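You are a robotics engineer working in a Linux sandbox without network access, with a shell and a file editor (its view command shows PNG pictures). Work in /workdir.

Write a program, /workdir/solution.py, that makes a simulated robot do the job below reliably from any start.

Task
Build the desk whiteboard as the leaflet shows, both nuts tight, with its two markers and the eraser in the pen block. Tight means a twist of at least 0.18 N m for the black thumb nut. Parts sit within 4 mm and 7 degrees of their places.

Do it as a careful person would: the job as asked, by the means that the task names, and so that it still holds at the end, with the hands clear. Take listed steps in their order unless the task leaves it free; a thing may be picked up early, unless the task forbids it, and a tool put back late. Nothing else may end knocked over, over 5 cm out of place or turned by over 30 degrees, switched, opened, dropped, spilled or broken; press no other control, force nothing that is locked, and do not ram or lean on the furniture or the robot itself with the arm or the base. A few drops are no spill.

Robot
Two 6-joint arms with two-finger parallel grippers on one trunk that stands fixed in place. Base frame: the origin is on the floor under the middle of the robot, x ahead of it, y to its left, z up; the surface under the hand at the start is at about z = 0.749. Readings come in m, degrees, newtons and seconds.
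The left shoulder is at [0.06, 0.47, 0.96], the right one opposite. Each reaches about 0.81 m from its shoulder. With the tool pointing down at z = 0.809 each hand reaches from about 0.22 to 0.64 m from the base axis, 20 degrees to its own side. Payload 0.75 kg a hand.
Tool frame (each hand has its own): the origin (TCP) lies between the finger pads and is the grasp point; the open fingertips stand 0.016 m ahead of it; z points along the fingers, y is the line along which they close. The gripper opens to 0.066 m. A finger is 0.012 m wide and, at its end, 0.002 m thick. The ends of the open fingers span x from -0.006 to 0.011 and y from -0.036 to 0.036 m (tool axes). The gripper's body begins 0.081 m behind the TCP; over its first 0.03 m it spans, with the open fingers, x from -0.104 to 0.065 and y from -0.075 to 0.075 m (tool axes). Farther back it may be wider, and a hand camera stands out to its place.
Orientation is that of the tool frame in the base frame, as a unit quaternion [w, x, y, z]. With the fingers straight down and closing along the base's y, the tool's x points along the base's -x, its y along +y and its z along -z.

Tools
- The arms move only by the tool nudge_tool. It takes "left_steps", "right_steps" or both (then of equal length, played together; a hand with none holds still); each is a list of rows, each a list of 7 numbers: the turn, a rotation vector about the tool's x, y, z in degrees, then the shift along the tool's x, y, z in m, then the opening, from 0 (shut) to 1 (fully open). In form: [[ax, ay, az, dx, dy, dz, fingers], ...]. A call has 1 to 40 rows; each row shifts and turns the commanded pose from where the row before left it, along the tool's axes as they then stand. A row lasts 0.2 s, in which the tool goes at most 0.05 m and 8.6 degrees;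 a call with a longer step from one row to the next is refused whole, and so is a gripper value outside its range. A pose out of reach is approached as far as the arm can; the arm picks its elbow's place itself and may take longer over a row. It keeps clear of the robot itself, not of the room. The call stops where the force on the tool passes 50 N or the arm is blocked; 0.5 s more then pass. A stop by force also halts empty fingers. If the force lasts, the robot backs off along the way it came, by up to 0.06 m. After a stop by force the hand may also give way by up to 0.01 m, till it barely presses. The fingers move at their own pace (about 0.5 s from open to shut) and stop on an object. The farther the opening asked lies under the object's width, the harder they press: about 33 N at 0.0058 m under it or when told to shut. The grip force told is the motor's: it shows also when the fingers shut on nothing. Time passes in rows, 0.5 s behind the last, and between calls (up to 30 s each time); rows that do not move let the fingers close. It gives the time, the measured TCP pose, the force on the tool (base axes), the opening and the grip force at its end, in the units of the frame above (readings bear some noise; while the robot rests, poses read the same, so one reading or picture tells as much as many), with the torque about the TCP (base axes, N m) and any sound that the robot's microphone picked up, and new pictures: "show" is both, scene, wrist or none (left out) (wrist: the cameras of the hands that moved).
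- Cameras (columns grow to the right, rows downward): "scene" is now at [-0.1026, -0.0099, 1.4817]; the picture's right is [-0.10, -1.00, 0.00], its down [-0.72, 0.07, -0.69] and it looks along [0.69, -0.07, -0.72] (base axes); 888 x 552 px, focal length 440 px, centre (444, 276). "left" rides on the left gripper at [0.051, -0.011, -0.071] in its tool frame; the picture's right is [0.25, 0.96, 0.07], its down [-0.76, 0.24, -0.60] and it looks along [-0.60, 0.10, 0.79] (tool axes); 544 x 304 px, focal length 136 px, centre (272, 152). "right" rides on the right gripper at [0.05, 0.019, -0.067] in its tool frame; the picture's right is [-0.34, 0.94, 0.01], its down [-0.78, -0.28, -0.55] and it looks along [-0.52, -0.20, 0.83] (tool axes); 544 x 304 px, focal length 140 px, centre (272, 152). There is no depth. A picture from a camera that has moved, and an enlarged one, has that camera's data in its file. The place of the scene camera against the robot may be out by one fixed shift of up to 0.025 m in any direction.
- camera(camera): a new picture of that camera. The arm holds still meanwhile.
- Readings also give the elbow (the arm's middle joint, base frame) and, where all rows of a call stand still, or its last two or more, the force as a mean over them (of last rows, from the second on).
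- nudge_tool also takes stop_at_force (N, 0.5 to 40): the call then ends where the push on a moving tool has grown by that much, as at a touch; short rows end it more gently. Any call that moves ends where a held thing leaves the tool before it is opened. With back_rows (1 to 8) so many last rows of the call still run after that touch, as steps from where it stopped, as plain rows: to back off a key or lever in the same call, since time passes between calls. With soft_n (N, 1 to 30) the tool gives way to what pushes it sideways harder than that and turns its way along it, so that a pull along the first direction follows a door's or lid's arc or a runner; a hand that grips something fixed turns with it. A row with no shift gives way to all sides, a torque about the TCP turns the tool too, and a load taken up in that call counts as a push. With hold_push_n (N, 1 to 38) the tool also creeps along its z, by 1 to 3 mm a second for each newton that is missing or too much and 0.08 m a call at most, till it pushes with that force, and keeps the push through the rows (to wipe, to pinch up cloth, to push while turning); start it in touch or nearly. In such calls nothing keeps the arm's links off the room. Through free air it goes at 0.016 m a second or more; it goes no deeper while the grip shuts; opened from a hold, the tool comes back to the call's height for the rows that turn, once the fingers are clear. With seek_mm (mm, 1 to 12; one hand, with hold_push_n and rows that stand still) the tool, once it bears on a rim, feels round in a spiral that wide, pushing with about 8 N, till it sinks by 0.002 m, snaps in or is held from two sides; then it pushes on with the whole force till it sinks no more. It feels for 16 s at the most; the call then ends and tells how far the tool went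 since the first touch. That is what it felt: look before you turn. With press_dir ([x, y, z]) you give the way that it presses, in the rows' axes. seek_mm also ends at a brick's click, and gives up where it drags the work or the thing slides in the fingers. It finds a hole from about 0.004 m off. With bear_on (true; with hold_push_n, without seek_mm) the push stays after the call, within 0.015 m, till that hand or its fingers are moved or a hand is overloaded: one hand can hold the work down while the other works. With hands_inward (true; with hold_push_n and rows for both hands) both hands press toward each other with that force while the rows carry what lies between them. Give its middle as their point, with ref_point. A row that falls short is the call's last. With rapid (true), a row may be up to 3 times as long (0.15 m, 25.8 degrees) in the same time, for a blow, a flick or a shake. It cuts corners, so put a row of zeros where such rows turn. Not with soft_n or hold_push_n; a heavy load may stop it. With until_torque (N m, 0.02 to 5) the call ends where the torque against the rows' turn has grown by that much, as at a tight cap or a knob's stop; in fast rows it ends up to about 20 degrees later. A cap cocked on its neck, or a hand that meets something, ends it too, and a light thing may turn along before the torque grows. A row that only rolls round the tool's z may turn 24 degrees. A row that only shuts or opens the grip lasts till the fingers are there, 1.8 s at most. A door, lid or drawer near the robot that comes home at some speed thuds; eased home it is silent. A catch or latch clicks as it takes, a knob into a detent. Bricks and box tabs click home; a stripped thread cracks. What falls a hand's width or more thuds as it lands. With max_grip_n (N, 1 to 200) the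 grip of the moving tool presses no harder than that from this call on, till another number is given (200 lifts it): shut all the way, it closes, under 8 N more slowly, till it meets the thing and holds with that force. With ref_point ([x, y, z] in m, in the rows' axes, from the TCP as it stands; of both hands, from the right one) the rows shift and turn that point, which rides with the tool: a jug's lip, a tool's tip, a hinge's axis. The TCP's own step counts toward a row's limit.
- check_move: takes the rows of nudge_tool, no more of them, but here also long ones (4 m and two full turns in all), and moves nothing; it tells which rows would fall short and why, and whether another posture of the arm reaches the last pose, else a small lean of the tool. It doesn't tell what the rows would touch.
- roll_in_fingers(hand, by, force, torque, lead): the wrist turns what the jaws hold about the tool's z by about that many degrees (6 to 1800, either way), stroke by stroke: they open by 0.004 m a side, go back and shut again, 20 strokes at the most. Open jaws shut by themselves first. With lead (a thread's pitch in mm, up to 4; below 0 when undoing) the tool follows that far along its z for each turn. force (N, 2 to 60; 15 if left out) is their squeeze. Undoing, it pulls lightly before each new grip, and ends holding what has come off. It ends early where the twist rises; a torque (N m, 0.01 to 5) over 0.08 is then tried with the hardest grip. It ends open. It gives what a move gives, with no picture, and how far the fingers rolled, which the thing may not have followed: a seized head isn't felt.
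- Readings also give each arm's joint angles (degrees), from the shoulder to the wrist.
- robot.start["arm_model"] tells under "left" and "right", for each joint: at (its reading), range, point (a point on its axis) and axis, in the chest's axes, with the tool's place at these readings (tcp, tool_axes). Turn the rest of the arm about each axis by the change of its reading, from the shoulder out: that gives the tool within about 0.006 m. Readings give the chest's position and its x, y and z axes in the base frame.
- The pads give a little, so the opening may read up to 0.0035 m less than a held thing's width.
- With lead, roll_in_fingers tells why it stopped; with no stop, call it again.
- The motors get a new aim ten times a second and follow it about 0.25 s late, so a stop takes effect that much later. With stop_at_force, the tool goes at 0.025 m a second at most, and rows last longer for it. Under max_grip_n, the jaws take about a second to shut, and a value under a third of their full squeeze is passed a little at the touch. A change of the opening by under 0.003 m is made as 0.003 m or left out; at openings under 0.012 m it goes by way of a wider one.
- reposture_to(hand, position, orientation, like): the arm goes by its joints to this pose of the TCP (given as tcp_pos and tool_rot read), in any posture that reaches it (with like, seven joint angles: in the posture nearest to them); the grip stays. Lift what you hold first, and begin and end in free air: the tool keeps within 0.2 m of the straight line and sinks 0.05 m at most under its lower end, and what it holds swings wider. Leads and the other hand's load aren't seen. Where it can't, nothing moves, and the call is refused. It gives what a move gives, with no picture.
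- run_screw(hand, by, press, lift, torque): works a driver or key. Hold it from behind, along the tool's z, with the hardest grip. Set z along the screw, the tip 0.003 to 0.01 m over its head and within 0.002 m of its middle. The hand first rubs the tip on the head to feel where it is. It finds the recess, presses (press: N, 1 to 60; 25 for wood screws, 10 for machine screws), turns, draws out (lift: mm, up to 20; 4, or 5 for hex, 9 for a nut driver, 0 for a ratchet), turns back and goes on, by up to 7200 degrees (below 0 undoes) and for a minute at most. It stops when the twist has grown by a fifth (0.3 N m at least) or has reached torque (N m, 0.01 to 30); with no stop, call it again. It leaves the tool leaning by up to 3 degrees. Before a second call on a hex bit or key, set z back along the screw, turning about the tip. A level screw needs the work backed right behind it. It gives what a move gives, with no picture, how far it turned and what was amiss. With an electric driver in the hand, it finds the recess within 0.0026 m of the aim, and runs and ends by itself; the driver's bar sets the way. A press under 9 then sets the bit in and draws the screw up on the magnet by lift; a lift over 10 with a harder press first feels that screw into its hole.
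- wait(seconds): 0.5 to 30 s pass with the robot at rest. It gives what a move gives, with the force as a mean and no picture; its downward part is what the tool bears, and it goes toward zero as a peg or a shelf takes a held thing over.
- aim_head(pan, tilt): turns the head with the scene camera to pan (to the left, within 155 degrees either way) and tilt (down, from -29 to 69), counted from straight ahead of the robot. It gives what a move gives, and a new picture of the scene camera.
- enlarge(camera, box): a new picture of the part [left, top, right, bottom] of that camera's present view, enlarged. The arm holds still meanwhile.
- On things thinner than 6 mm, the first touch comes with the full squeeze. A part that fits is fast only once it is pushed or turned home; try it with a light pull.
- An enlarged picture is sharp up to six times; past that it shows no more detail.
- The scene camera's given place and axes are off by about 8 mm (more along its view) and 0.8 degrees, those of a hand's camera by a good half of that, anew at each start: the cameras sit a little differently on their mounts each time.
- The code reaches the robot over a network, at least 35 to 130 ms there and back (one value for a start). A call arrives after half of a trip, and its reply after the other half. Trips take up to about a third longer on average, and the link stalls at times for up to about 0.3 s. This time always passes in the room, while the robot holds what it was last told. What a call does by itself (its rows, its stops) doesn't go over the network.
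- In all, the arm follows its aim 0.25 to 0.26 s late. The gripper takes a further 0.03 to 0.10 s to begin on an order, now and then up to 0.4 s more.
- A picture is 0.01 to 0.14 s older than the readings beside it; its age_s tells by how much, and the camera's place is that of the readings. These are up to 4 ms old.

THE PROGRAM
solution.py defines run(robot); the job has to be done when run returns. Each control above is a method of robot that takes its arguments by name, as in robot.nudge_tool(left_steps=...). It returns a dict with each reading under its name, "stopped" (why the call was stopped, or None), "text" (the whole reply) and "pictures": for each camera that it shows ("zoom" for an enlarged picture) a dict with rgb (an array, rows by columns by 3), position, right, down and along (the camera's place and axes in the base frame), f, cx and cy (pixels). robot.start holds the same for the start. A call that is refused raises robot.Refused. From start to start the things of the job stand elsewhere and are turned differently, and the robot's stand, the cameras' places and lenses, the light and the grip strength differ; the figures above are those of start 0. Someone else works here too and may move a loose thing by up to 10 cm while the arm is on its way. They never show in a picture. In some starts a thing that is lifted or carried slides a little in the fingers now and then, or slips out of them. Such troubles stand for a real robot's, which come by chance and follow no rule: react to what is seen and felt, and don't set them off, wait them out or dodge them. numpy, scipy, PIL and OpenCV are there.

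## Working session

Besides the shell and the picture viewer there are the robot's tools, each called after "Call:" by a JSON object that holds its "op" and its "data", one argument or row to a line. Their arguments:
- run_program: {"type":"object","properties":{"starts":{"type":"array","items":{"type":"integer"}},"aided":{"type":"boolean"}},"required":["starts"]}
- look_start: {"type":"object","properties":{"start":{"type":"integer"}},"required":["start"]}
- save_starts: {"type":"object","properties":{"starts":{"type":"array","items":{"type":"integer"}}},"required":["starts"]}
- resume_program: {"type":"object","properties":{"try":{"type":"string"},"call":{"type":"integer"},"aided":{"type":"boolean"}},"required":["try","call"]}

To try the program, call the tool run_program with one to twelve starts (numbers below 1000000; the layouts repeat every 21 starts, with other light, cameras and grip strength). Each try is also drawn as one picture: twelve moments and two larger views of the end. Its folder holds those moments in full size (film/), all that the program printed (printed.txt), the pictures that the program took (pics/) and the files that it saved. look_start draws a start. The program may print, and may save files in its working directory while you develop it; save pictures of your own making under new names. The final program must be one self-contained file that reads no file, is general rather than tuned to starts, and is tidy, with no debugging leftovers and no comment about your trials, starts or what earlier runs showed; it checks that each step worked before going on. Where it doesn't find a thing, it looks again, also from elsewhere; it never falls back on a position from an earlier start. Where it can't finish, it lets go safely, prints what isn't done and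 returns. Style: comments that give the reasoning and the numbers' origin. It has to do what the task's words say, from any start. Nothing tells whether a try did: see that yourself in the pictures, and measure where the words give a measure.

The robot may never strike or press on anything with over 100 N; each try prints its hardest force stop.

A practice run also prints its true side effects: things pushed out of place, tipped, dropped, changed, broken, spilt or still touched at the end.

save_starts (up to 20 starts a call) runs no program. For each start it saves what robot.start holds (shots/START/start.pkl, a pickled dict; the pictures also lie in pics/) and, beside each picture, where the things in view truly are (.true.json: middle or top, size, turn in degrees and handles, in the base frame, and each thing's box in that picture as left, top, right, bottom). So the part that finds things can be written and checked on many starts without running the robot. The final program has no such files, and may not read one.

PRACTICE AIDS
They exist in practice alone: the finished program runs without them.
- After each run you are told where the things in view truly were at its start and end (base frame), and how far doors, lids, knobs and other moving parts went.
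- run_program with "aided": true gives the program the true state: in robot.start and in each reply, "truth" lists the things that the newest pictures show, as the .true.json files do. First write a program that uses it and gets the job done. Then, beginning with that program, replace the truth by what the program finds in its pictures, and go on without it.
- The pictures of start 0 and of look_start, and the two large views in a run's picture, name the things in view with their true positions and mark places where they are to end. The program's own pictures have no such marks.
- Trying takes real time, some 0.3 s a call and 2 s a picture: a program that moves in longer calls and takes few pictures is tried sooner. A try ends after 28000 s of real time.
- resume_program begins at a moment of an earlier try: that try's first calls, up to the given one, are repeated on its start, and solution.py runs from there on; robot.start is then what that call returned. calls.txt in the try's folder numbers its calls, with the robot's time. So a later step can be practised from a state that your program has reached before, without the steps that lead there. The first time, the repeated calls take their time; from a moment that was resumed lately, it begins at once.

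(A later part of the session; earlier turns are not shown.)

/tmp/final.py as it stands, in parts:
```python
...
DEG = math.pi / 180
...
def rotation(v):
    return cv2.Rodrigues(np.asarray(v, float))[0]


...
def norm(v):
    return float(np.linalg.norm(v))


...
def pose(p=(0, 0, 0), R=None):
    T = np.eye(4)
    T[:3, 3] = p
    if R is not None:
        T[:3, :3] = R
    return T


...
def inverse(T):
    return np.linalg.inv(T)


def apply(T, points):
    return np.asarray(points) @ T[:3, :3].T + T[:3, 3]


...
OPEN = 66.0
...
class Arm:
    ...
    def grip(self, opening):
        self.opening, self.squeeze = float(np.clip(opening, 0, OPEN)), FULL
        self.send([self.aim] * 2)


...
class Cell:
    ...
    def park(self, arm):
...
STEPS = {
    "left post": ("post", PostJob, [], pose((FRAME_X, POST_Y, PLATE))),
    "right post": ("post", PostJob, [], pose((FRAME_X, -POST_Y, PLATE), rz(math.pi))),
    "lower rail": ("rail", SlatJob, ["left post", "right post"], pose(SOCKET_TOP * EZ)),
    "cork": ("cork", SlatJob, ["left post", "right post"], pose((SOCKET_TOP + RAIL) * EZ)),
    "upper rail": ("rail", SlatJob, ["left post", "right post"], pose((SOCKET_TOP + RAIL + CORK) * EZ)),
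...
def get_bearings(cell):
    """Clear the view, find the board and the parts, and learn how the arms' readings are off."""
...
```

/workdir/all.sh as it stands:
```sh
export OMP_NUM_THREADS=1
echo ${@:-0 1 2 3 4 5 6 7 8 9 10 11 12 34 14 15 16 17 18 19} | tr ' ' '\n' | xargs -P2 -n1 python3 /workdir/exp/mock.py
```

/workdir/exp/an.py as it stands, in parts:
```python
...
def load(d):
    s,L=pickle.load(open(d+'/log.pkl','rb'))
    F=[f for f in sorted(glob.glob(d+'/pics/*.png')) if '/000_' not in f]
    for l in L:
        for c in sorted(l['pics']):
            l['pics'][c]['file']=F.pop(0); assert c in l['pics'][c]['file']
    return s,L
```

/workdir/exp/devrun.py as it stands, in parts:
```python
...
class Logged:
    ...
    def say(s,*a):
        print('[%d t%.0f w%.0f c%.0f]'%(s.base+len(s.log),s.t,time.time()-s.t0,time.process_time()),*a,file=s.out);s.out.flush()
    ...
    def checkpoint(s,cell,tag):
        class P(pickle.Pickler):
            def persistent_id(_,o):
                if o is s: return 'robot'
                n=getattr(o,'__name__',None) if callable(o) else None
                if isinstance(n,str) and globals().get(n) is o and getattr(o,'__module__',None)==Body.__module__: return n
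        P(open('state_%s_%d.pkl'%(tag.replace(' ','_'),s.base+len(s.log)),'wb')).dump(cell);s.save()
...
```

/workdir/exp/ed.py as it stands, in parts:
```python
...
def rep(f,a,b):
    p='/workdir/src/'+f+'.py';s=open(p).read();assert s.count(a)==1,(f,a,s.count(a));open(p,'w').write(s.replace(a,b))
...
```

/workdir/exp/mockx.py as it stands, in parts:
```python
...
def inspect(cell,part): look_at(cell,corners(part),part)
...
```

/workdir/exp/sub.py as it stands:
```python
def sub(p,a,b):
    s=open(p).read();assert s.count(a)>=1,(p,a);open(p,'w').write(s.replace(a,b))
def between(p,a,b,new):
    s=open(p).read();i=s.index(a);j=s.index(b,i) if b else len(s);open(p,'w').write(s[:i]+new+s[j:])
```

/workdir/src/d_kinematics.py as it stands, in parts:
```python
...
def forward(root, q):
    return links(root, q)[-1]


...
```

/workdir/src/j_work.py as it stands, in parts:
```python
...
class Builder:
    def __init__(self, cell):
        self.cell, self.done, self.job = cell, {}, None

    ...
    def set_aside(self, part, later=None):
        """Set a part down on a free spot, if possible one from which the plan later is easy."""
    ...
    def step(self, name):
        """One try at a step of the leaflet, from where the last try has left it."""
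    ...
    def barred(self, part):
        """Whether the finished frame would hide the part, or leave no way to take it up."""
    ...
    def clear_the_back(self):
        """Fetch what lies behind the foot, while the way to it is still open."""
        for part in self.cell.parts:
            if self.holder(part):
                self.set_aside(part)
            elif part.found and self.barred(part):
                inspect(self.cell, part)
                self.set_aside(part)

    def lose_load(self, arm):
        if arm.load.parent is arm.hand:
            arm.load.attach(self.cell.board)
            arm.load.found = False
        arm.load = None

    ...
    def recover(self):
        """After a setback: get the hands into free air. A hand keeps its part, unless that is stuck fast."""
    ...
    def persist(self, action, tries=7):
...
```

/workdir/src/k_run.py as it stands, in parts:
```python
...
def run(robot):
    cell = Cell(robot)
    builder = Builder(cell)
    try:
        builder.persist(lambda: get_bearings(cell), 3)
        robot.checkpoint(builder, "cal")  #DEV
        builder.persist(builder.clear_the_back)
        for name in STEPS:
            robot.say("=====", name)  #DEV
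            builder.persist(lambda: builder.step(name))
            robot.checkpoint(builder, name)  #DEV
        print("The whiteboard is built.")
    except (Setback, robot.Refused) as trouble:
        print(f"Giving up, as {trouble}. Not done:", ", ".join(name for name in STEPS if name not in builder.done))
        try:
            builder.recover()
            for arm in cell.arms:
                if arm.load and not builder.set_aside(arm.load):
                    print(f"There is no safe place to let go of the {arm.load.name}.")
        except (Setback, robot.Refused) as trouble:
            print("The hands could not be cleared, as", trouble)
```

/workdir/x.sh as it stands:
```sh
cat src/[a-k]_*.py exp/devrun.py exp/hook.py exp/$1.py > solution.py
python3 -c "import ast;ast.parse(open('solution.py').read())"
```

```bash
cd /workdir; cat src/g_finding.py
```

```text
# ----------------------------------------------------------------------------
# Finding things. Every way in which a part can lie on the desk is tried at
# every spot of its colour; the edges in the picture then pick among these.
# ----------------------------------------------------------------------------
# Ranges of log(red / green), log(blue / green) and log(green), less those of the framing board in the
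# same picture, which takes out the light and the camera's cast. They reach 3.5 standard deviations each way.
COLOURS = {"post": (0.03, 0.23, -0.32, 0.12, -3, 0.5), "rail": (0, 0.14, 0.03, 0.2, -1.4, -0.25),
           "cork": (0.2, 0.6, -0.8, -0.07, -1.6, 0), "panel": (0.015, 0.16, -0.09, 0.12, -0.6, 0.8),
           "bar": (0.02, 0.15, 0, 0.13, -0.8, 0.4), "sign": (0.05, 0.52, -4, -0.52, -1.2, 0.7),
           "block": (-3, -0.4, -0.22, 0.45, -1.4, 0.45), "eraser": (-3, -0.35, -1.5, 0, -1.2, 0.5),
           "nut": (-0.02, 0.17, -0.04, 0.22, -3, -0.62), "blue marker": (-1.2, 0.3, 0.5, 2, -1.8, -0.3),
           "red marker": (0.65, 2.5, -1.6, 0.9, -2.2, -0.6)}
STANDING, LYING, UPSIDE_DOWN, ON_END = np.eye(3), ry(90 * DEG), ry(math.pi), rx(90 * DEG)
# The faces that a part may rest on, each with the turn (degrees) after which it looks the same again.
RESTS = {post_shape: [(STANDING, 90), (LYING, 360)], rail_shape: [(STANDING, 180)],
         cork_shape: [(STANDING, 180), (LYING, 180)], panel_shape: [(STANDING, 180), (LYING, 180)],
         bar_shape: [(STANDING, 180), (LYING, 180)], sign_shape: [(STANDING, 180), (LYING, 360)],
         nut_shape: [(STANDING, 1), (LYING, 360)], block_shape: [(STANDING, 180), (LYING, 360)],
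         marker_shape: [(STANDING, 1), (LYING, 360)], eraser_shape: [(STANDING, 180), (LYING, 360), (ON_END, 360)]}
# Turns that hardly change a part's outline: a close look at groove, holes, pegs, collar or felt tells them apart.
LOOKALIKES = {post_shape: [rz(k * 90 * DEG) for k in (1, 2, 3)], rail_shape: [LYING], sign_shape: [UPSIDE_DOWN],
              nut_shape: [UPSIDE_DOWN], block_shape: [rz(math.pi), UPSIDE_DOWN, rx(math.pi)],
              eraser_shape: [LYING, UPSIDE_DOWN, LYING.T]}
DESK = (-300, 170, -480, 480)      # where parts may lie (x0, x1, y0, y1): 10 cm round the board, or to the desk's edge


def plain_post_shape(shape):
    """A post without its groove, whose many lines would fit any long edge."""
    shape.box(0, 0, 0, POST_BODY, 18, 18)
    shape.rod(0, 0, POST_BODY, POST_LENGTH, 3, rings=())


def tones(rgb):
    red, green, blue = np.moveaxis(np.log(rgb + 8), -1, 0)
    return np.stack([red - green, blue - green, green], -1)


def hull_corners(T, hull):
    return apply(T, hull[:3] + hull[3:] * np.array(list(itertools.product(SIDES, repeat=3))))


def core(part):
    """The box of a part that has its colour: its body, or a marker's cap."""
    return part.shape.hulls[int(part.recipe is marker_shape)]


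def turn_per_mm(hull):
    """The turns about a box's axes that move its corners by 1 mm."""
    return np.minimum(1 / np.hypot(hull[[4, 5, 3]], hull[[5, 3, 4]]), 0.06)


def afloat(part, R):
    """Whether this is the panel lying flat: it then mostly rests on other things, at any height and tilt."""
    return part.recipe is panel_shape and bool(abs(R[2, 0]) > 0.5)


class Clues:
    """The colours and edges in a picture, outside of the things that are known already."""

    BINS = 12
    SIDES = unit(np.array([v for v in itertools.product((-3, -1, 1, 3), repeat=3) if np.abs(v).sum() < 6]))

    def __init__(self, cell, picture, known):
        self.picture, eye = picture, picture.camera.T[:3, 3]
        spots = cell.spot(*np.mgrid[-210:100:15, -370:380:15, 1:2].reshape(3, -1))
        spots = spots[picture.shows(spots) & unhidden(eye, spots, known)]
        if len(spots) > 25:
            picture.camera.cast = np.median(tones(picture.sample(picture.project(spots)[0])), axis=0)
        self.tones = tones(cv2.blur(picture.smooth, (3, 3))) - picture.camera.cast
        self.covered = np.pad(np.zeros(picture.size[::-1] - 2, np.uint8), 1, constant_values=2)
        for body in known:
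            for hull in body.shape.hulls[body in (cell.board, cell.foot):]:      # parts may lie on their plates
                uv, depth = picture.project(hull_corners(body.T, grown(hull, 0.7)))
                if depth.min() > 10:
                    cv2.fillConvexPoly(self.covered, cv2.convexHull(np.rint(uv).astype(np.int32)), 1 + (body is not cell.board))
        self.distances = None

    def edge_distances(self):
        """For each direction of an edge, how far every pixel is from one."""
        if self.distances is None:
            image = cv2.GaussianBlur(self.picture.smooth, (0, 0), 0.8)
            dx, dy = (cv2.Sobel(image, cv2.CV_32F, *order) for order in ((1, 0), (0, 1)))
            limit = 8 * (3.5 + 2.5 * self.picture.grain)
            found = cv2.Canny((8 * dx).astype(np.int16), (8 * dy).astype(np.int16), limit, 2 * limit, L2gradient=True)
            v, u = np.nonzero(found & (self.covered < 2))
            slope = np.angle(-((dx[v, u] + 1j * dy[v, u]) ** 2).sum(1)) / (2 * math.pi) * self.BINS
            self.distances = np.zeros((self.BINS,) + found.shape, np.float32)
            for k in range(self.BINS):
                near = np.abs((slope - k + self.BINS / 2) % self.BINS - self.BINS / 2) < 0.95
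                plain = np.ones_like(found)
                plain[v[near], u[near]] = 0
                self.distances[k] = cv2.distanceTransform(plain, cv2.DIST_L2, 3)
        return self.distances

    def pixels(self, q):
        lens, depth = self.picture, np.maximum(q[2], 1)
        u, v = (np.clip(float(lens.f) * q[k] / depth + float(lens.centre[k] + 0.5), 0, lens.size[k] - 1).astype(np.int32)
                for k in (0, 1))
        return v * int(lens.size[0]) + u

    def in_camera(self, T, points, shift=1):
        C = (inverse(self.picture.camera.T) @ T)[:, :3].astype(np.float32)
        return C.transpose(1, 0, 2) @ np.column_stack([points, np.full(len(points), shift)]).T.astype(np.float32)

    def colour_map(self, part):
        """1 where a pixel has the part's colour, -1 where it has another, 0 where something known is in the way."""
        limits = np.array(COLOURS[part.name], float)
        match = cv2.inRange(self.tones, limits[::2], limits[1::2])
        match = cv2.morphologyEx(cv2.medianBlur(match, 3), cv2.MORPH_CLOSE, np.ones((7, 7), np.uint8))
        return np.where(self.covered, 0, np.where(match, 1, -1)).astype(np.int8).ravel()

    def colour(self, colours, T, points):
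        return colours[self.pixels(self.in_camera(T, points))].mean(1)

    def edges(self, T, pieces, shown, blur):
        """For each pose, how much more often than by chance these edge pieces have an edge within about blur mm."""
        q, d = self.in_camera(T, pieces[:, :3]), self.in_camera(T, pieces[:, 3:6], 0)
        across = np.array([d[i] * q[j] - d[j] * q[i] for i, j in ((1, 2), (2, 0), (0, 1))])
        q += across * (pieces[:, 7].astype(np.float32) / np.sqrt((across * across).sum(0) + 1e-6))
        k = (np.arctan2(-across[0], across[1]) * (self.BINS / math.pi) + (self.BINS + 0.5)).astype(np.int32) % self.BINS
        pixels = self.pixels(q)
        off = self.edge_distances().reshape(self.BINS, -1)[k, pixels] / (float(blur * self.picture.f) / np.maximum(q[2], 1) + 0.5)
        side = (np.einsum("nji,nj->ni", T[:, :3, :3], self.picture.camera.T[:3, 3] - T[:, :3, 3]) @ self.SIDES.T).argmax(1)
        return ((1 / (1 + off ** 2) ** 2 - 0.25) * (shown[side] & (self.covered.ravel()[pixels] < 2))).mean(1)

    def resting_poses(self, cell, part, colours, area, R, period):
        """Poses on a grid over the area, fine enough for no edge to be more than about 2 mm off."""
        hull, found = core(part), []
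        xy = np.mgrid[area[0]:area[1]:3.0, area[2]:area[3]:3.0].reshape(2, -1).T
        on_plate, on_board = ((np.abs(xy - b.shape.hulls[0, :2] / cell.scale) < b.shape.hulls[0, 3:5] / cell.scale).all(1)
                              for b in (cell.foot, cell.board))
        middles = cell.spot(*xy.T, PLATE * on_plate + BOARD * (on_board - 1.0))
        middles += EZ * (((hull[:3] - part.shape.corners) @ R[2]).max() + 12 * afloat(part, R))
        middles = middles[colours[self.pixels(self.in_camera(np.eye(4)[None], middles))[0]] >= 0]
        ends = hull[:3] + np.outer((-0.8, -0.3, 0.3, 0.8), hull[3:] * (np.arange(3) == hull[3:].argmax()))
        for yaw in np.arange(0, period * DEG, 4 / np.linalg.norm((R * hull[3:])[:2])):
            T = poses(middles - rz(yaw) @ R @ hull[:3], np.broadcast_to(rz(yaw) @ R, (len(middles), 3, 3)))
            found.append(T[self.colour(colours, T, ends) > 0.2].astype(np.float32))
        return np.vstack(found)

    def candidates(self, cell, part, area):
        """For each face that the part may rest on, level or leaning: the few poses that the picture favours most."""
        hull, colours = core(part), self.colour_map(part)
        pieces = made(plain_post_shape, cell.scale).pieces if part.recipe is post_shape else part.shape.pieces
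        taken = joined([boxes_of([b for b in cell.resting() if b is not cell.board]),
                        placed(cell.board.T, surroundings(cell.scale)[1:5])])
        inside = hull[:3] + hull[3:] * RANDOM.uniform(-0.8, 0.8, (24, 3))
        odds = 1 / np.sqrt(pieces[:, 14])
        pieces = pieces[RANDOM.choice(len(pieces), 200, p=odds / odds.sum())]
        shown = np.array([~part.shape.hides(1e4 * side, pieces[:, :3], -0.06) for side in self.SIDES]) | (pieces[:, 7] != 0)
        for R, period in RESTS[part.recipe]:
            T = self.resting_poses(cell, part, colours, area, R, period)
            globals().get("COUNTS", []).append(len(T))  #DEV
            if not len(T):
                continue
            for few, keep in ((30, 10000), (120, 1500)):
                score = [self.edges(T[k:k + 2000], pieces[:few], shown[:, :few], 3.5) for k in range(0, len(T), 2000)]
                T = T[np.argsort(-np.concatenate(score))[:keep]]
            T = T[clearance(placed(T, hull[None]), taken, 1) > -5 - 12 * afloat(part, R)]
            for leaning in (0, 1) if len(T) else ():
                T = self.apart(T.astype(float), part, 3, 24)
                free = leaning * afloat(part, R)
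                steps = np.r_[1, 1, free, turn_per_mm(hull) * np.maximum(np.abs(R[2]), 1.5 * leaning)]
                for blur in free * (9, 9, 9, 9, 7, 7, 7, 7, 5, 5, 5, 5) + leaning * (4, 4, 3, 3) + (3, 2, 2, 1.5, 1.5):
                    move = RANDOM.normal(size=(16, len(T), 6)) * steps * 0.45 * blur * (RANDOM.random((16, len(T), 6)) < 0.6)
                    move[0] = 0
                    turn = Rotation.from_rotvec(move[..., 3:].reshape(-1, 3)).as_matrix().reshape(16, -1, 3, 3)
                    tried = shifted(T @ poses(hull[:3] - turn @ hull[:3], turn), move[..., :3]).reshape(-1, 4, 4)
                    score = self.edges(tried, pieces, shown, blur) + 0.1 * self.colour(colours, tried, inside)
                    T = tried.reshape(16, -1, 4, 4)[score.reshape(16, -1).argmax(0), range(len(T))]
                T = T[np.argsort(-score.reshape(16, -1).max(0))]
                yield leaning, self.apart(T, part, 5, 4)

    @staticmethod
    def apart(T, part, by, count):
        spots, kept = T[:, :3, :3] @ part.shape.corners.T + T[:, :3, 3:], []
        left = np.arange(len(T))
        while len(left) and len(kept) < count:
            kept.append(left[0])
            left = left[np.linalg.norm(spots[left] - spots[left[0]], axis=1).max(1) > by]
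        return T[kept]


def come_to_rest(cell, part, eye):
    """One picture leaves the distance open: slide the part along the line of sight till something bears it."""
    floors = cell.scale * spans((-200, -105, 335, 365, 0, 4), (-195, -181, -210, -130, 0, 5))      # of the holders
    bearers = placed(cell.board.T, np.vstack([surroundings(cell.scale)[0], cell.board.shape.hulls[[0, 5, 6]],
                                              cell.foot.shape.hulls[0], floors]))
    T = shifted(np.tile(part.T, (200, 1, 1)), np.linspace(-30, 30, 200)[:, None] * unit(part.middle - eye))
    free = np.flatnonzero(clearance(placed(T, part.shape.hulls), bearers, 2) > -0.15)
    if len(free):
        part.T = T[free[-1]]


def depth_doubt(body, eye, mm):
    """Covariance of a shift along the line of sight."""
    sight = np.r_[mm * unit(body.middle - eye.T[:3, 3]), 0, 0, 0]
    return np.outer(sight, sight)


def best_pose(part, guesses, pictures, others, prior, tries=4):
    """Fit the part from each of the guesses, and leave it at the best; prior(part) is the doubt of a guess."""
    results = []
    for T in guesses:
        part.T = T
        fit = Fit(pictures, [part], others, {part: prior(part)}, tries=tries, rounds=2 + (tries > 4), spacing=5)
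        merit = fit.merit(chance=0.45)
        # Most parts stand as they will in the end, so any other attitude has to fit clearly better.
        results.append((merit - 0.6 * math.sqrt(abs(merit)) * (part.T[2, 2] < 0.6), fit, part.T))
    globals().get("MERITS", []).append([(round(r[0], 1), round(r[1].support()[0], 2)) for r in results])  #DEV
    merit, fit, part.T = max(results, key=lambda result: result[0])
    return merit, fit


def lying_doubt(part, mm, leaning=1):
    """Covariance of a part whose corners may be so many mm off."""
    turns = mm * turn_per_mm(core(part)) / DEG * np.maximum(np.abs(part.T[2, :3]), leaning)
    return doubt_about(part, part.T @ pose(core(part)[:3]), spread(mm, turns))


def lookalikes(part, T):
    turns = [STANDING] + LOOKALIKES.get(part.recipe, [])
    return [T @ turned_about(np.eye(4), part.shape.middle if part.recipe is eraser_shape else core(part)[:3] * EZ, R)
            for R in turns]


def search(cell, part, picture, area):
    """Put the part where the picture most likely shows it in that area; tells whether it does show there."""
    part.found = False
    known, eye = cell.occluders(), picture.camera.T[:3, 3]
    best = 0, 0, part.T, True
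    for leaning, guesses in Clues(cell, picture, known).candidates(cell, part, area):
        guesses = [T for guess in guesses for T in lookalikes(part, guess)]
        best_pose(part, guesses, [picture], known, lambda p: lying_doubt(p, 1.5, leaning))
        merit, fit = best_pose(part, lookalikes(part, part.T), [picture], known, lambda p: lying_doubt(p, 2.5, leaning), 8)
        if not afloat(part, part.T):
            come_to_rest(cell, part, eye)
        merit *= 1 - 0.2 * leaning       # the freedom to lean would improve any fit a little
        best = max(best, (merit, fit.least_support(part), part.T, bool(leaning)), key=lambda found: found[0])
        if fit.support()[0] > 0.72 and merit > 6:
            break
    merit, support, part.T, part.sways = best
    part.found = merit > (8 if part.recipe is post_shape else 2.2) and support > 0.42
    cell.robot.say("  search", part.name, "m %.1f s %.2f" % (merit, support), part.found, "lean" * part.sways, np.rint(apply(inverse(cell.board.T), part.middle) / cell.scale), "up", part.T[:3, 2])  #DEV
    globals()["LAST"] = best  #DEV
    return part.found


def colour_share(cell, part, T, picture):
    """How much of the part, if it had this pose, would show in its colour."""
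    hull, limits = core(part), np.array(COLOURS[part.name])
    points = apply(T, hull[:3] + hull[3:] * RANDOM.uniform(-0.75, 0.75, (300, 3)))
    seen = picture.shows(points) & unhidden(picture.camera.T[:3, 3], points, [b for b in cell.things() if b is not part])
    found = tones(picture.sample(picture.project(points)[0])) - picture.camera.cast
    return (((found > limits[::2] - 0.02) & (found < limits[1::2] + 0.02)).all(1) & seen).sum() / max(seen.sum(), 1)


def evident(cell, part, fit):
    """Whether a fit has found the part itself: print, grain and shadows have edges as well, but not its colour."""
    cell.robot.say("    evident %.2f %.2f colour %.2f" % (fit.support(part)[0], fit.least_support(part), colour_share(cell, part, part.T, fit.probes[0].picture) if fit.probes else -1))  #DEV
    return (fit.support(part)[0] > (0.52 if fit.least_support(part) > 0.45 else 0.72)
            and (part.recipe is post_shape or colour_share(cell, part, part.T, fit.probes[0].picture) > 0.5))


def area_about(cell, part, by):
    x, y, _ = apply(inverse(cell.board.T), part.middle) / cell.scale
    return x - by, x + by, y - by, y + by


def foot_guesses(picture, most):
    """Where the foot may lie, turned by at most so many degrees: it is the one dark oblong on the desk."""
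    grid = np.moveaxis(np.mgrid[200:900:4, -560:560:4, 775:776], 0, -1)[:, :, 0]
    shade = tones(picture.sample(picture.project(grid)[0]))[..., 2]
    yaws, contrast = np.arange(-most, most + 1, 2) * DEG, []
    in_reach = picture.shows(grid, 60) & (np.abs(grid - grid.mean((0, 1)))[..., :2] < (260, 390)).all(-1)
    for yaw in yaws:
        xy = np.moveaxis(np.mgrid[-180:181:4, -180:181:4], 0, -1) @ rz(yaw)[:2, :2]
        out = np.concatenate([xy, -xy], -1) - (66, 146, 66, 146)
        masks = [out.max(-1) < -6] + [(out[..., k] > 0) & (out.max(-1) < 18) for k in range(4)]
        inside, *rims = (cv2.filter2D(shade, -1, mask / mask.sum()) for mask in masks)
        contrast.append((np.min(rims, axis=0) + np.mean(rims, axis=0) / 2 - 1.5 * inside) * in_reach)
    contrast = np.array(contrast)
    for _ in range(4):
        k, i, j = best_of(-contrast)
        contrast[max(k - 6, 0):k + 7, max(i - 8, 0):i + 8, max(j - 8, 0):j + 8] = 0
        yield grid[i, j, :2], rz(yaws[k])


def follow_foot(cell, picture=None):
    """The foot only lies on the board: a few newtons slide it, and a knock may swing it far round."""
    def support(mm, degrees, tries):
        return Fit([picture], [foot], cell.occluders(), {foot: sliding(mm, degrees)}, tries=tries, spacing=6).support()[0]

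    foot, before = cell.foot, cell.foot.T
    picture = picture or cell.snap(cell.eye, around(corners(foot), 10))
    found = [(support(3, 1.2, 12), foot.T)]
    if found[0][0] < 0.5:
        foot.T = before
        picture = cell.snap(cell.eye, around(corners(foot), 130))
        for xy, R in [(before[:2, 3], before[:3, :3]), *foot_guesses(picture, 60)]:
            foot.T = pose((*xy, before[2, 3]), R)
            support(12, 4, 30)
            found.append((support(3, 1.2, 12) - 0.05, foot.T))
    best, foot.T = max(found, key=lambda option: option[0])
    cell.robot.say("    foot", tw(before, foot.T)[[0, 1, 5]], tw(cell.board.T, foot.T)[[0, 1, 5]], *("%.2f" % f[0] for f in found))  #DEV
    if best < 0.35:
        foot.T = before
        raise Setback("the foot is not to be made out")


def find_board(cell):
    """Find the foot; the board's own edges then place the scene camera against it."""
    picture, told, fixtures = cell.snap(cell.eye), cell.eye.T, [cell.foot, cell.board]
    for xy, R in foot_guesses(picture, 30):
        cell.board.T = pose((*xy, 749 + BOARD), R)
        cell.eye.T = told
        for seen, share in (([cell.foot], 1), ([cell.foot], 0.5), (fixtures, 0.4), (fixtures, 0.2)):
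            # Turning the camera about the foot keeps the foot, which is placed already, where it is in the picture.
            doubt = doubt_about(cell.eye, cell.foot.T, spread(7, [1.5, 1.5, 3.5])) + depth_doubt(cell.foot, cell.eye, 35)
            fit = Fit([picture], seen, fixtures, {cell.eye: share ** 2 * doubt}, tries=30, spacing=4)
        cell.robot.say("  board", xy, fit.support())  #DEV
        if fit.support()[0] > 0.5:
            cell.board.found = True
            return
    raise Setback("the framing board with the foot is not to be seen")


def panorama(cell):
    """The whole desk, put together from six enlarged pictures."""
    lens = cell.eye.lens
    wide, high = (lens.size // 3).tolist()
    top = int(np.clip(lens.project(cell.spot(-40, 0, 20))[0][1] - high, 0, high))
    tiles = [[cell.robot.enlarge(camera="scene", box=[u, v, u + wide, v + high])["pictures"]["zoom"]
              for u in (0, wide, 2 * wide)] for v in (top, top + high)]
    return Picture({**tiles[0][0], "rgb": np.vstack([np.hstack([t["rgb"] for t in row]) for row in tiles])}, cell.eye)


def look_over(cell, picture):
    """See that the loose parts still lie where they did, and look for those that don't."""
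    loose, known = [p for p in cell.parts if p.parent is cell.board], cell.occluders()
    for part in loose:
        if part.found:
            before = part.local
            fit = Fit([picture], [part], known, {part: lying_doubt(part, 0.6)}, tries=3, rounds=2, spacing=5)
            part.local = before
            if fit.least_support(part) < 0.36 and fit.support()[1] > 15:
                part.lose()
                cell.robot.say("  gone", part.name, "%.2f %d" % fit.support(), "%.2f" % fit.least_support(part))  #DEV
    for part in loose:
        if not part.found:
            # Posts mirror the desk and have no colour of their own: far from their last place, much passes for one.
            last = part.local
            search(cell, part, picture, area_about(cell, part, 190) if part.recipe is post_shape else DESK)
            if not part.found or part.is_mirage():
                part.found, part.local = False, last


def look_again(cell):
    picture = panorama(cell)
    cell.follow_board(picture)
    follow_foot(cell, picture)
    look_over(cell, picture)


def first_look(cell):
    find_board(cell)
    picture, fixtures = panorama(cell), cell.things()
    Fit([picture], fixtures, fixtures, {cell.eye: doubt_about(cell.eye, cell.foot.T, spread(2, 0.5))}, spacing=6)
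    cell.parts = [Part(name, recipe, cell.scale, cell.board) for name, recipe in KIT]
    for part in cell.parts:
        part.T = pose(cell.spot(0, 350, 0))       # the search for the posts begins round their holders
    for _ in range(2):
        look_over(cell, picture)
    for part in cell.parts:
        if part.recipe is post_shape and not part.found:
            part.haunts = [pose(cell.spot(x, 350, 0)) for x in (40, -40)]
    cell.robot.fitlog("first", Fit([picture], cell.things(), cell.things(), {}, tries=1), [picture], big=True)  #DEV


def look_at(cell, points, part=None):
    """Bring a hand's camera close to these points, on another side than the scene camera and out of its way."""
    middle, eye, options = points.mean(0), cell.eye.T[:3, 3], []
    rays, others = sight_lines(eye, points[:8], 12), [b for b in cell.resting() if b is not part]
    for arm in cell.arms:
        q = cell.viewpoints(arm, middle, (110, 210), 32, 1200)
        q = q[np.argsort(np.abs(q - arm.planned).max(1))[:30]]
        places = (forward(arm.base, q) @ arm.camera.local)[:, :3, 3]
        for posture, place, room in zip(q, places, clearance(arm_boxes(arm.base, q, OPEN), rays)):
            cost = (4 * (1 - unhidden(place, points, others).mean()) + 1.5 * (room < 0) + norm(place - middle) / 100
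                    + 2 * (unit(place - middle) @ unit(eye - middle)) ** 2 + 0.5 * np.abs(posture - arm.planned).max())
            options.append((cost + max(38 - posture[2] / DEG, 0) / 10, arm, posture))
    if not options:
        raise Setback("no hand's camera gets near enough")
    _, arm, posture = min(options, key=lambda option: option[0])
    cell.park(arm.twin)
    arm.opening = OPEN
    cell.go(arm, posture)
    cell.robot.tag = "look"  #DEV
    cell.survey({}, [(arm.camera, None)])
    return arm


def inspect(cell, part):
    """Measure a loose part from two sides, which also shows the way round that it lies."""
    arm = look_at(cell, corners(part), part)
    views = [(cell.eye, around(corners(part), 10)), (arm.camera, around(corners(part), 22), 3)]
    size = part.shape.high - part.shape.low
    if part.recipe in (post_shape, rail_shape):
        ends = apply(part.T, part.shape.middle + np.outer(SIDES, (size / 2 - 15) * (size == size.max())))
        end = ends[0] if part.recipe is post_shape else min(ends, key=lambda end: norm(end - arm.camera.T[:3, 3]))
        views.append((arm.camera, around(end, 25), 4))
    pictures, others = cell.still_pictures(views), cell.occluders()

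    def fitted(guesses):
        merit, fit = best_pose(part, guesses, pictures, others, lambda p: lying_doubt(p, 2) + depth_doubt(p, cell.eye, 5), 8)
        cell.robot.fitlog("inspect " + part.name, fit, pictures, "%s least %.3f hand %.3f %s" % ([int(m[0]) for m in MERITS[-1]], fit.least_support(part), fit.support(part, arm.camera)[0], tw(before, part.T)))  #DEV
        # From so near even a nut shows a dozen edge pieces more than chance would; a dark corner shows two or three.
        return min(fit.least_support(part), fit.support(part, arm.camera)[0]) * (merit > 5)

    before, leaning = part.T, part.sways
    support = fitted(lookalikes(part, before))
    if leaning or support < 0.55:
        guesses, area = [part.T], area_about(cell, part, 40)
        for picture in pictures[:2]:
            if search(cell, part, picture, area):
                # Lying on other things, it would look the same from there.
                nearer = unit(picture.camera.T[:3, 3] - part.middle)
                guesses += lookalikes(part, part.T) + [shifted(part.T, by * nearer) for by in (11, 22, 33)]
        support = fitted(guesses)
    if support < 0.44:
        part.T = before
        part.mirages.append(part.middle)
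        part.lose()
        raise Setback(f"the {part.name} is not where it was seen")
    part.found, part.haunts = True, []


def seek(cell, part, views):
    """Look for a part with the hands' cameras, first where the scene camera can't see."""
    spots = cell.spot(*np.mgrid[DESK[0] + 50:DESK[1] - 30:20, DESK[2] + 40:DESK[3] - 30:20, 8:9].reshape(3, -1))
    spots = spots[clearance(placed(poses(spots, np.tile(STANDING, (len(spots), 1, 1))), np.zeros((1, 6))),
                            cell.obstacles()) > 5]
    worth = 1.0 + 30 * ~unhidden(cell.eye.T[:3, 3], spots, cell.resting() + [cell.DECK])
    for spot in part.mirages:
        worth += 200 * (np.linalg.norm((spots - spot)[:, :2], axis=1) < 40)
    close = np.linalg.norm(spots[:, None] - spots, axis=2) < 70
    for _ in range(views):
        near = close[np.argmax(close @ worth)]
        targets = spots[RANDOM.choice(len(spots), 16, p=near * worth / (near @ worth))]
        worth[near] *= 0.3
        try:
            arm = look_at(cell, targets)
            picture = cell.snap(arm.camera, around(targets, np.ptp(part.shape.corners, axis=0).max() / 2), 3)
            shown = picture.shows(spots, 25) & unhidden(arm.camera.T[:3, 3], spots, cell.occluders())
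            if search(cell, part, picture, DESK) and not part.is_mirage():
                inspect(cell, part)
                break
            part.found, worth[shown] = False, 0.01 * worth[shown]
        except Stopped:
            raise
        except Setback:
            continue
    for arm in cell.arms:
        cell.park(arm)
```

```bash
cd /workdir; grep -h 'left the tool' runs/038_start125/out.txt runs/035_start96/out.txt | head -3 | cut -c1-400; cat exp/ed.py; python3 - <<'E'
exec(open('/workdir/exp/ed.py').read())
rep('k_run',"""        builder.persist(builder.clear_the_back)
""","""        # What can't be fetched now may still be had later, when the tall parts are out of the way.
        with contextlib.suppress(Setback):
            builder.persist(builder.clear_the_back, 4)
""")
E
head -30 src/a_geometry.py
```

```text
[532 t690 w907 c94]   !! nudge_tool ['stopped in row 6 (right hand): the held thing left the tool; the commanded pose is now the measured one']
Setback: the right arm was stopped: stopped in row 6 (right hand): the held thing left the tool; the commanded pose is now the measured one
[532 t690 w907 c95] SETBACK the right arm was stopped: stopped in row 6 (right hand): the held thing left the tool; the commanded pose is now the measured one heed:1049 < send:1015 < follow:1069 < travel:1117 < go:1425 < hand_over:2472 < bring:2701 < build_in:2831 < step:2850 < <lambda>:2959 < persist:2922
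exec(open('/workdir/exp/sub.py').read())
import re
def rep(f,a,b):
    p='/workdir/src/'+f+'.py';s=open(p).read();assert s.count(a)==1,(f,a,s.count(a));open(p,'w').write(s.replace(a,b))
def btw(f,a,z,b):
    p='/workdir/src/'+f+'.py';s=open(p).read();assert s.count(a)==1,(f,a,s.count(a));i=s.index(a);j=s.index(z,i+1);open(p,'w').write(s[:i]+b+s[j:])
import collections
import itertools
import math

import cv2
import numpy as np
from scipy.spatial.transform import Rotation

cv2.setNumThreads(1)

# ----------------------------------------------------------------------------
# Geometry. Lengths are in mm and angles in radians, except at the robot's
# interface. A pose is a 4x4 matrix; a twist is (shift, rotation vector) in
# world axes, about the origin of the pose that it is applied to.
# ----------------------------------------------------------------------------
DEG = math.pi / 180
EX, EY, EZ = np.eye(3)


def rx(a):
    c, s = math.cos(a), math.sin(a)
    return np.array([[1.0, 0, 0], [0, c, -s], [0, s, c]])


def ry(a):
    c, s = math.cos(a), math.sin(a)
    return np.array([[c, 0, s], [0, 1.0, 0], [-s, 0, c]])


def rz(a):
```

```bash
cd /workdir; python3 - <<'E'
exec(open('/workdir/exp/ed.py').read())
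rep('k_run',"""        # What can't be fetched now may still be had later, when the tall parts are out of the way.
        with contextlib.suppress(Setback):
            builder.persist(builder.clear_the_back, 4)
""","""        builder.persist(builder.clear_the_back)
""")
rep('j_work',"""            elif part.found and self.barred(part):
                inspect(self.cell, part)
                self.set_aside(part)
""","""            # What can't be fetched in three tries may still be had later, with fewer parts in the way.
            elif part.found and self.fetches[part] < 3 and self.barred(part):
                self.fetches[part] += 1
                inspect(self.cell, part)
                self.set_aside(part)
""")
rep('j_work',"self.cell, self.done, self.job = cell, {}, None","self.cell, self.done, self.job, self.fetches = cell, {}, None, collections.Counter()")
E
cat > exp/slipd.py <<'E'
# aided drill: every part slips out once, 30..180 mm after its grip
DR=dict(cell=None,hold=None,count={},rng=None,step='')
PROB=dict(post=.45,rail=.6,cork=.7,panel=.3,bar=.8)
_ga2=Logged.__getattr__
def _ga3(s,name):
    f=_ga2(s,name)
    if name!='nudge_tool': return f
    def call(**k):
        cell=DR['cell'];key=[x for x in k if x.endswith('_steps')][0]
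        arm=cell and cell.arms[key[0]=='r']
        if not arm or not arm.load or arm.load.parent is not arm.hand or arm.opening>0 or arm.twin.load: return f(**k)
        part,G=arm.load,DR['rng'];T=forward(arm.nominal,arm.aim)
        if DR['step'] not in DR['count']:
            DR['count'][DR['step']]=1
            DR['hold']=(arm,T[:3,3].copy(),G.uniform(30,180)) if G.random()<PROB.get(part.name,1) else None
        if not DR['hold'] or DR['hold'][0] is not arm: return f(**k)
        rows=[list(r) for r in k[key]]
        for n,r in enumerate(rows):
            T=T@pose(np.array(r[3:6])*1e3,rotation(np.array(r[:3])*DEG))
            if norm(T[:3,3]-DR['hold'][1])>DR['hold'][2]: break
        else: return f(**k)
        s.say('  DROP',part.name,'after %.0f'%DR['hold'][2],'at',np.rint(apply(inverse(cell.board.T),T[:3,3])));DR['hold']=None
        rows=(rows+[[0]*7]*2)[:n+3];w=min(1,(arm.gap+9)/OPEN)
        rows=rows[:n]+[r[:6]+[w] for r in rows[n:]]+[[0]*6+[w]]*2
        f(**{**k,key:rows});globals().get("WIDTH",{})[arm.name]=0
        r=f(**{**k,key:[[0]*7]*2});r['stopped']='the held thing left the tool'
        return r
    return call
Logged.__getattr__=_ga3
def _notight(self,job): pass
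Builder.tighten=_notight
def drill(R,b):
    cell=DR['cell']=b.cell;DR['rng']=np.random.default_rng(int(abs(R.start['left_tcp_pos'][0])*1e4)+int(time.time())//3600)
    for name in [n for n in STEPS if n not in b.done]:
        if any(m not in b.done for m in STEPS[name][2]) or name in list(STEPS)[2:7] and list(STEPS)[list(STEPS).index(name)-1] not in b.done: continue
        R.say('=====',name);DR['step']=name;DR['hold']=None
        try: b.persist(lambda:b.step(name),5)
        except Exception as e:
            R.say('FAILED',name,repr(e),' < '.join('%s:%d'%(f.name,f.lineno) for f in traceback.extract_tb(e.__traceback__)[::-1]))
            R.checkpoint(b,'fail '+name)
            for _ in range(2):
                try: b.recover();break
                except Setback: pass
            for arm in cell.arms:
                if arm.load: cell.park(arm);b.lose_load(arm);arm.grip(OPEN)
            b.job=None
        R.checkpoint(b,name)
_recover0=Builder.recover
def _recover1(self):
    self.cell.robot.checkpoint(self,'rec '+DR['step']);_recover0(self)
Builder.recover=_recover1
def main(R):
    cell=Cell(R);b=Builder(cell);b.persist(lambda:get_bearings(cell),3);R.checkpoint(b,'cal');b.persist(b.clear_the_back);drill(R,b)
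E
cat exp/mockx.py | head -20; sh x.sh slipd; (time sh all.sh 20) 2>&1 | tail -3; grep -c DROP /tmp/mock20/out.txt; grep 'DROP\|FAILED\|CRASH\|END' /tmp/mock20/out.txt | cut -c1-250
```

```text
# perception stand-ins for the kinematic mock
def first_look(cell):
    cheat(cell,TR);cell.board.found=True
    have=[p.name for p in cell.parts]
    for t in TR:
        if t['name'] in KIND and t['tilt']>=2:
            k=KIND[t['name']];p=Part(k,globals()[k+'_shape'],cell.scale,cell.board);p.T=true_pose(t)@pose(R=ry(t['tilt']*DEG) if t['tilt']>15 else np.eye(3));p.T=shifted(p.T,np.array(t['centre'])*1e3-p.middle);p.found=True;cell.parts.append(p)
            for nm,L,fo,sw in pickle.load(open('/workdir/data/scene%d.pkl'%(n%21),'rb')):
                if nm==k and fo and norm(L[:3,3]-p.local[:3,3])<40 and abs(math.acos(min(1,L[2,2]))/DEG-t['tilt'])<6: m=p.middle;p.local=L;p.T=shifted(p.T,m-p.middle)
    if os.environ.get('DUMP'): _dump(cell.robot,cell,'/workdir/data/cell%d.pkl'%(n%21));os._exit(0)
look_again=lambda c:None
follow_foot=lambda c,p=None:None
panorama=lambda c:None
look_over=lambda c,p:None
def inspect(cell,part): look_at(cell,corners(part),part)
Logged.fitlog=lambda s,tag,fit,pics,text='',big=0:0
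Cell.tour=lambda c,a:None
Calibration.solve=lambda s:None
Calibration.doubt=lambda s,a:spread(.5,.1)
def _survey(self,priors,views,mishap=None):
Still running in the background as job /tmp/bash_jobs.1000/e46fc054750a (pid 28420).
```

```bash
cd /workdir; kill -- -$(cat /tmp/bash_jobs.1000/e46fc054750a/pid); grep 'DROP\|FAILED\|CRASH\|END' /tmp/mock20/out.txt | cut -c1-200 | head; tail -3 /tmp/mock20/out.txt | cut -c1-200
```

```text
[14 t27 w2 c2]   DROP post after 32 at [-32. 337. 170.]
[74 t148 w6 c6]   DROP post after 139 at [ 12. 244. 207.]
[165 t324 w21 c21]   DROP cork after 80 at [ -39. -213.  107.]
[274 t538 w39 c38]   DROP panel after 30 at [ -56. -328.  144.]
[330 t636 w42 c41]   DROP bar after 108 at [-139.  178.  153.]
[397 t763 w47 c46]   DROP sign after 61 at [-223.  -88.   95.]
[430 t810 w188 c185] FAILED sign Setback('no grip on the sign leads to its place') take:2461 < bring:2745 < build_in:2884 < step:2903 < <lambda>:3183 < persist:2986 < drill:3183
[442 t830 w189 c186]   DROP nut after 71 at [ -45. -392.   97.]
[714 t1285 w616 c612]     spot [-188.   -175.71   13.5 ] inf
[714 t1285 w617 c614]     spot [-188.   -175.71   13.5 ] inf
[714 t1285 w618 c615]     spot [-188.   -175.71   13.5 ] inf
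```

```bash
cd /workdir; cp -r src bak/src_run040; sh x.sh slipd; df -h /workdir | tail -1; du -sh runs
```

```text
/dev/vda        252G   17G   65G  21% /
14G	runs
```

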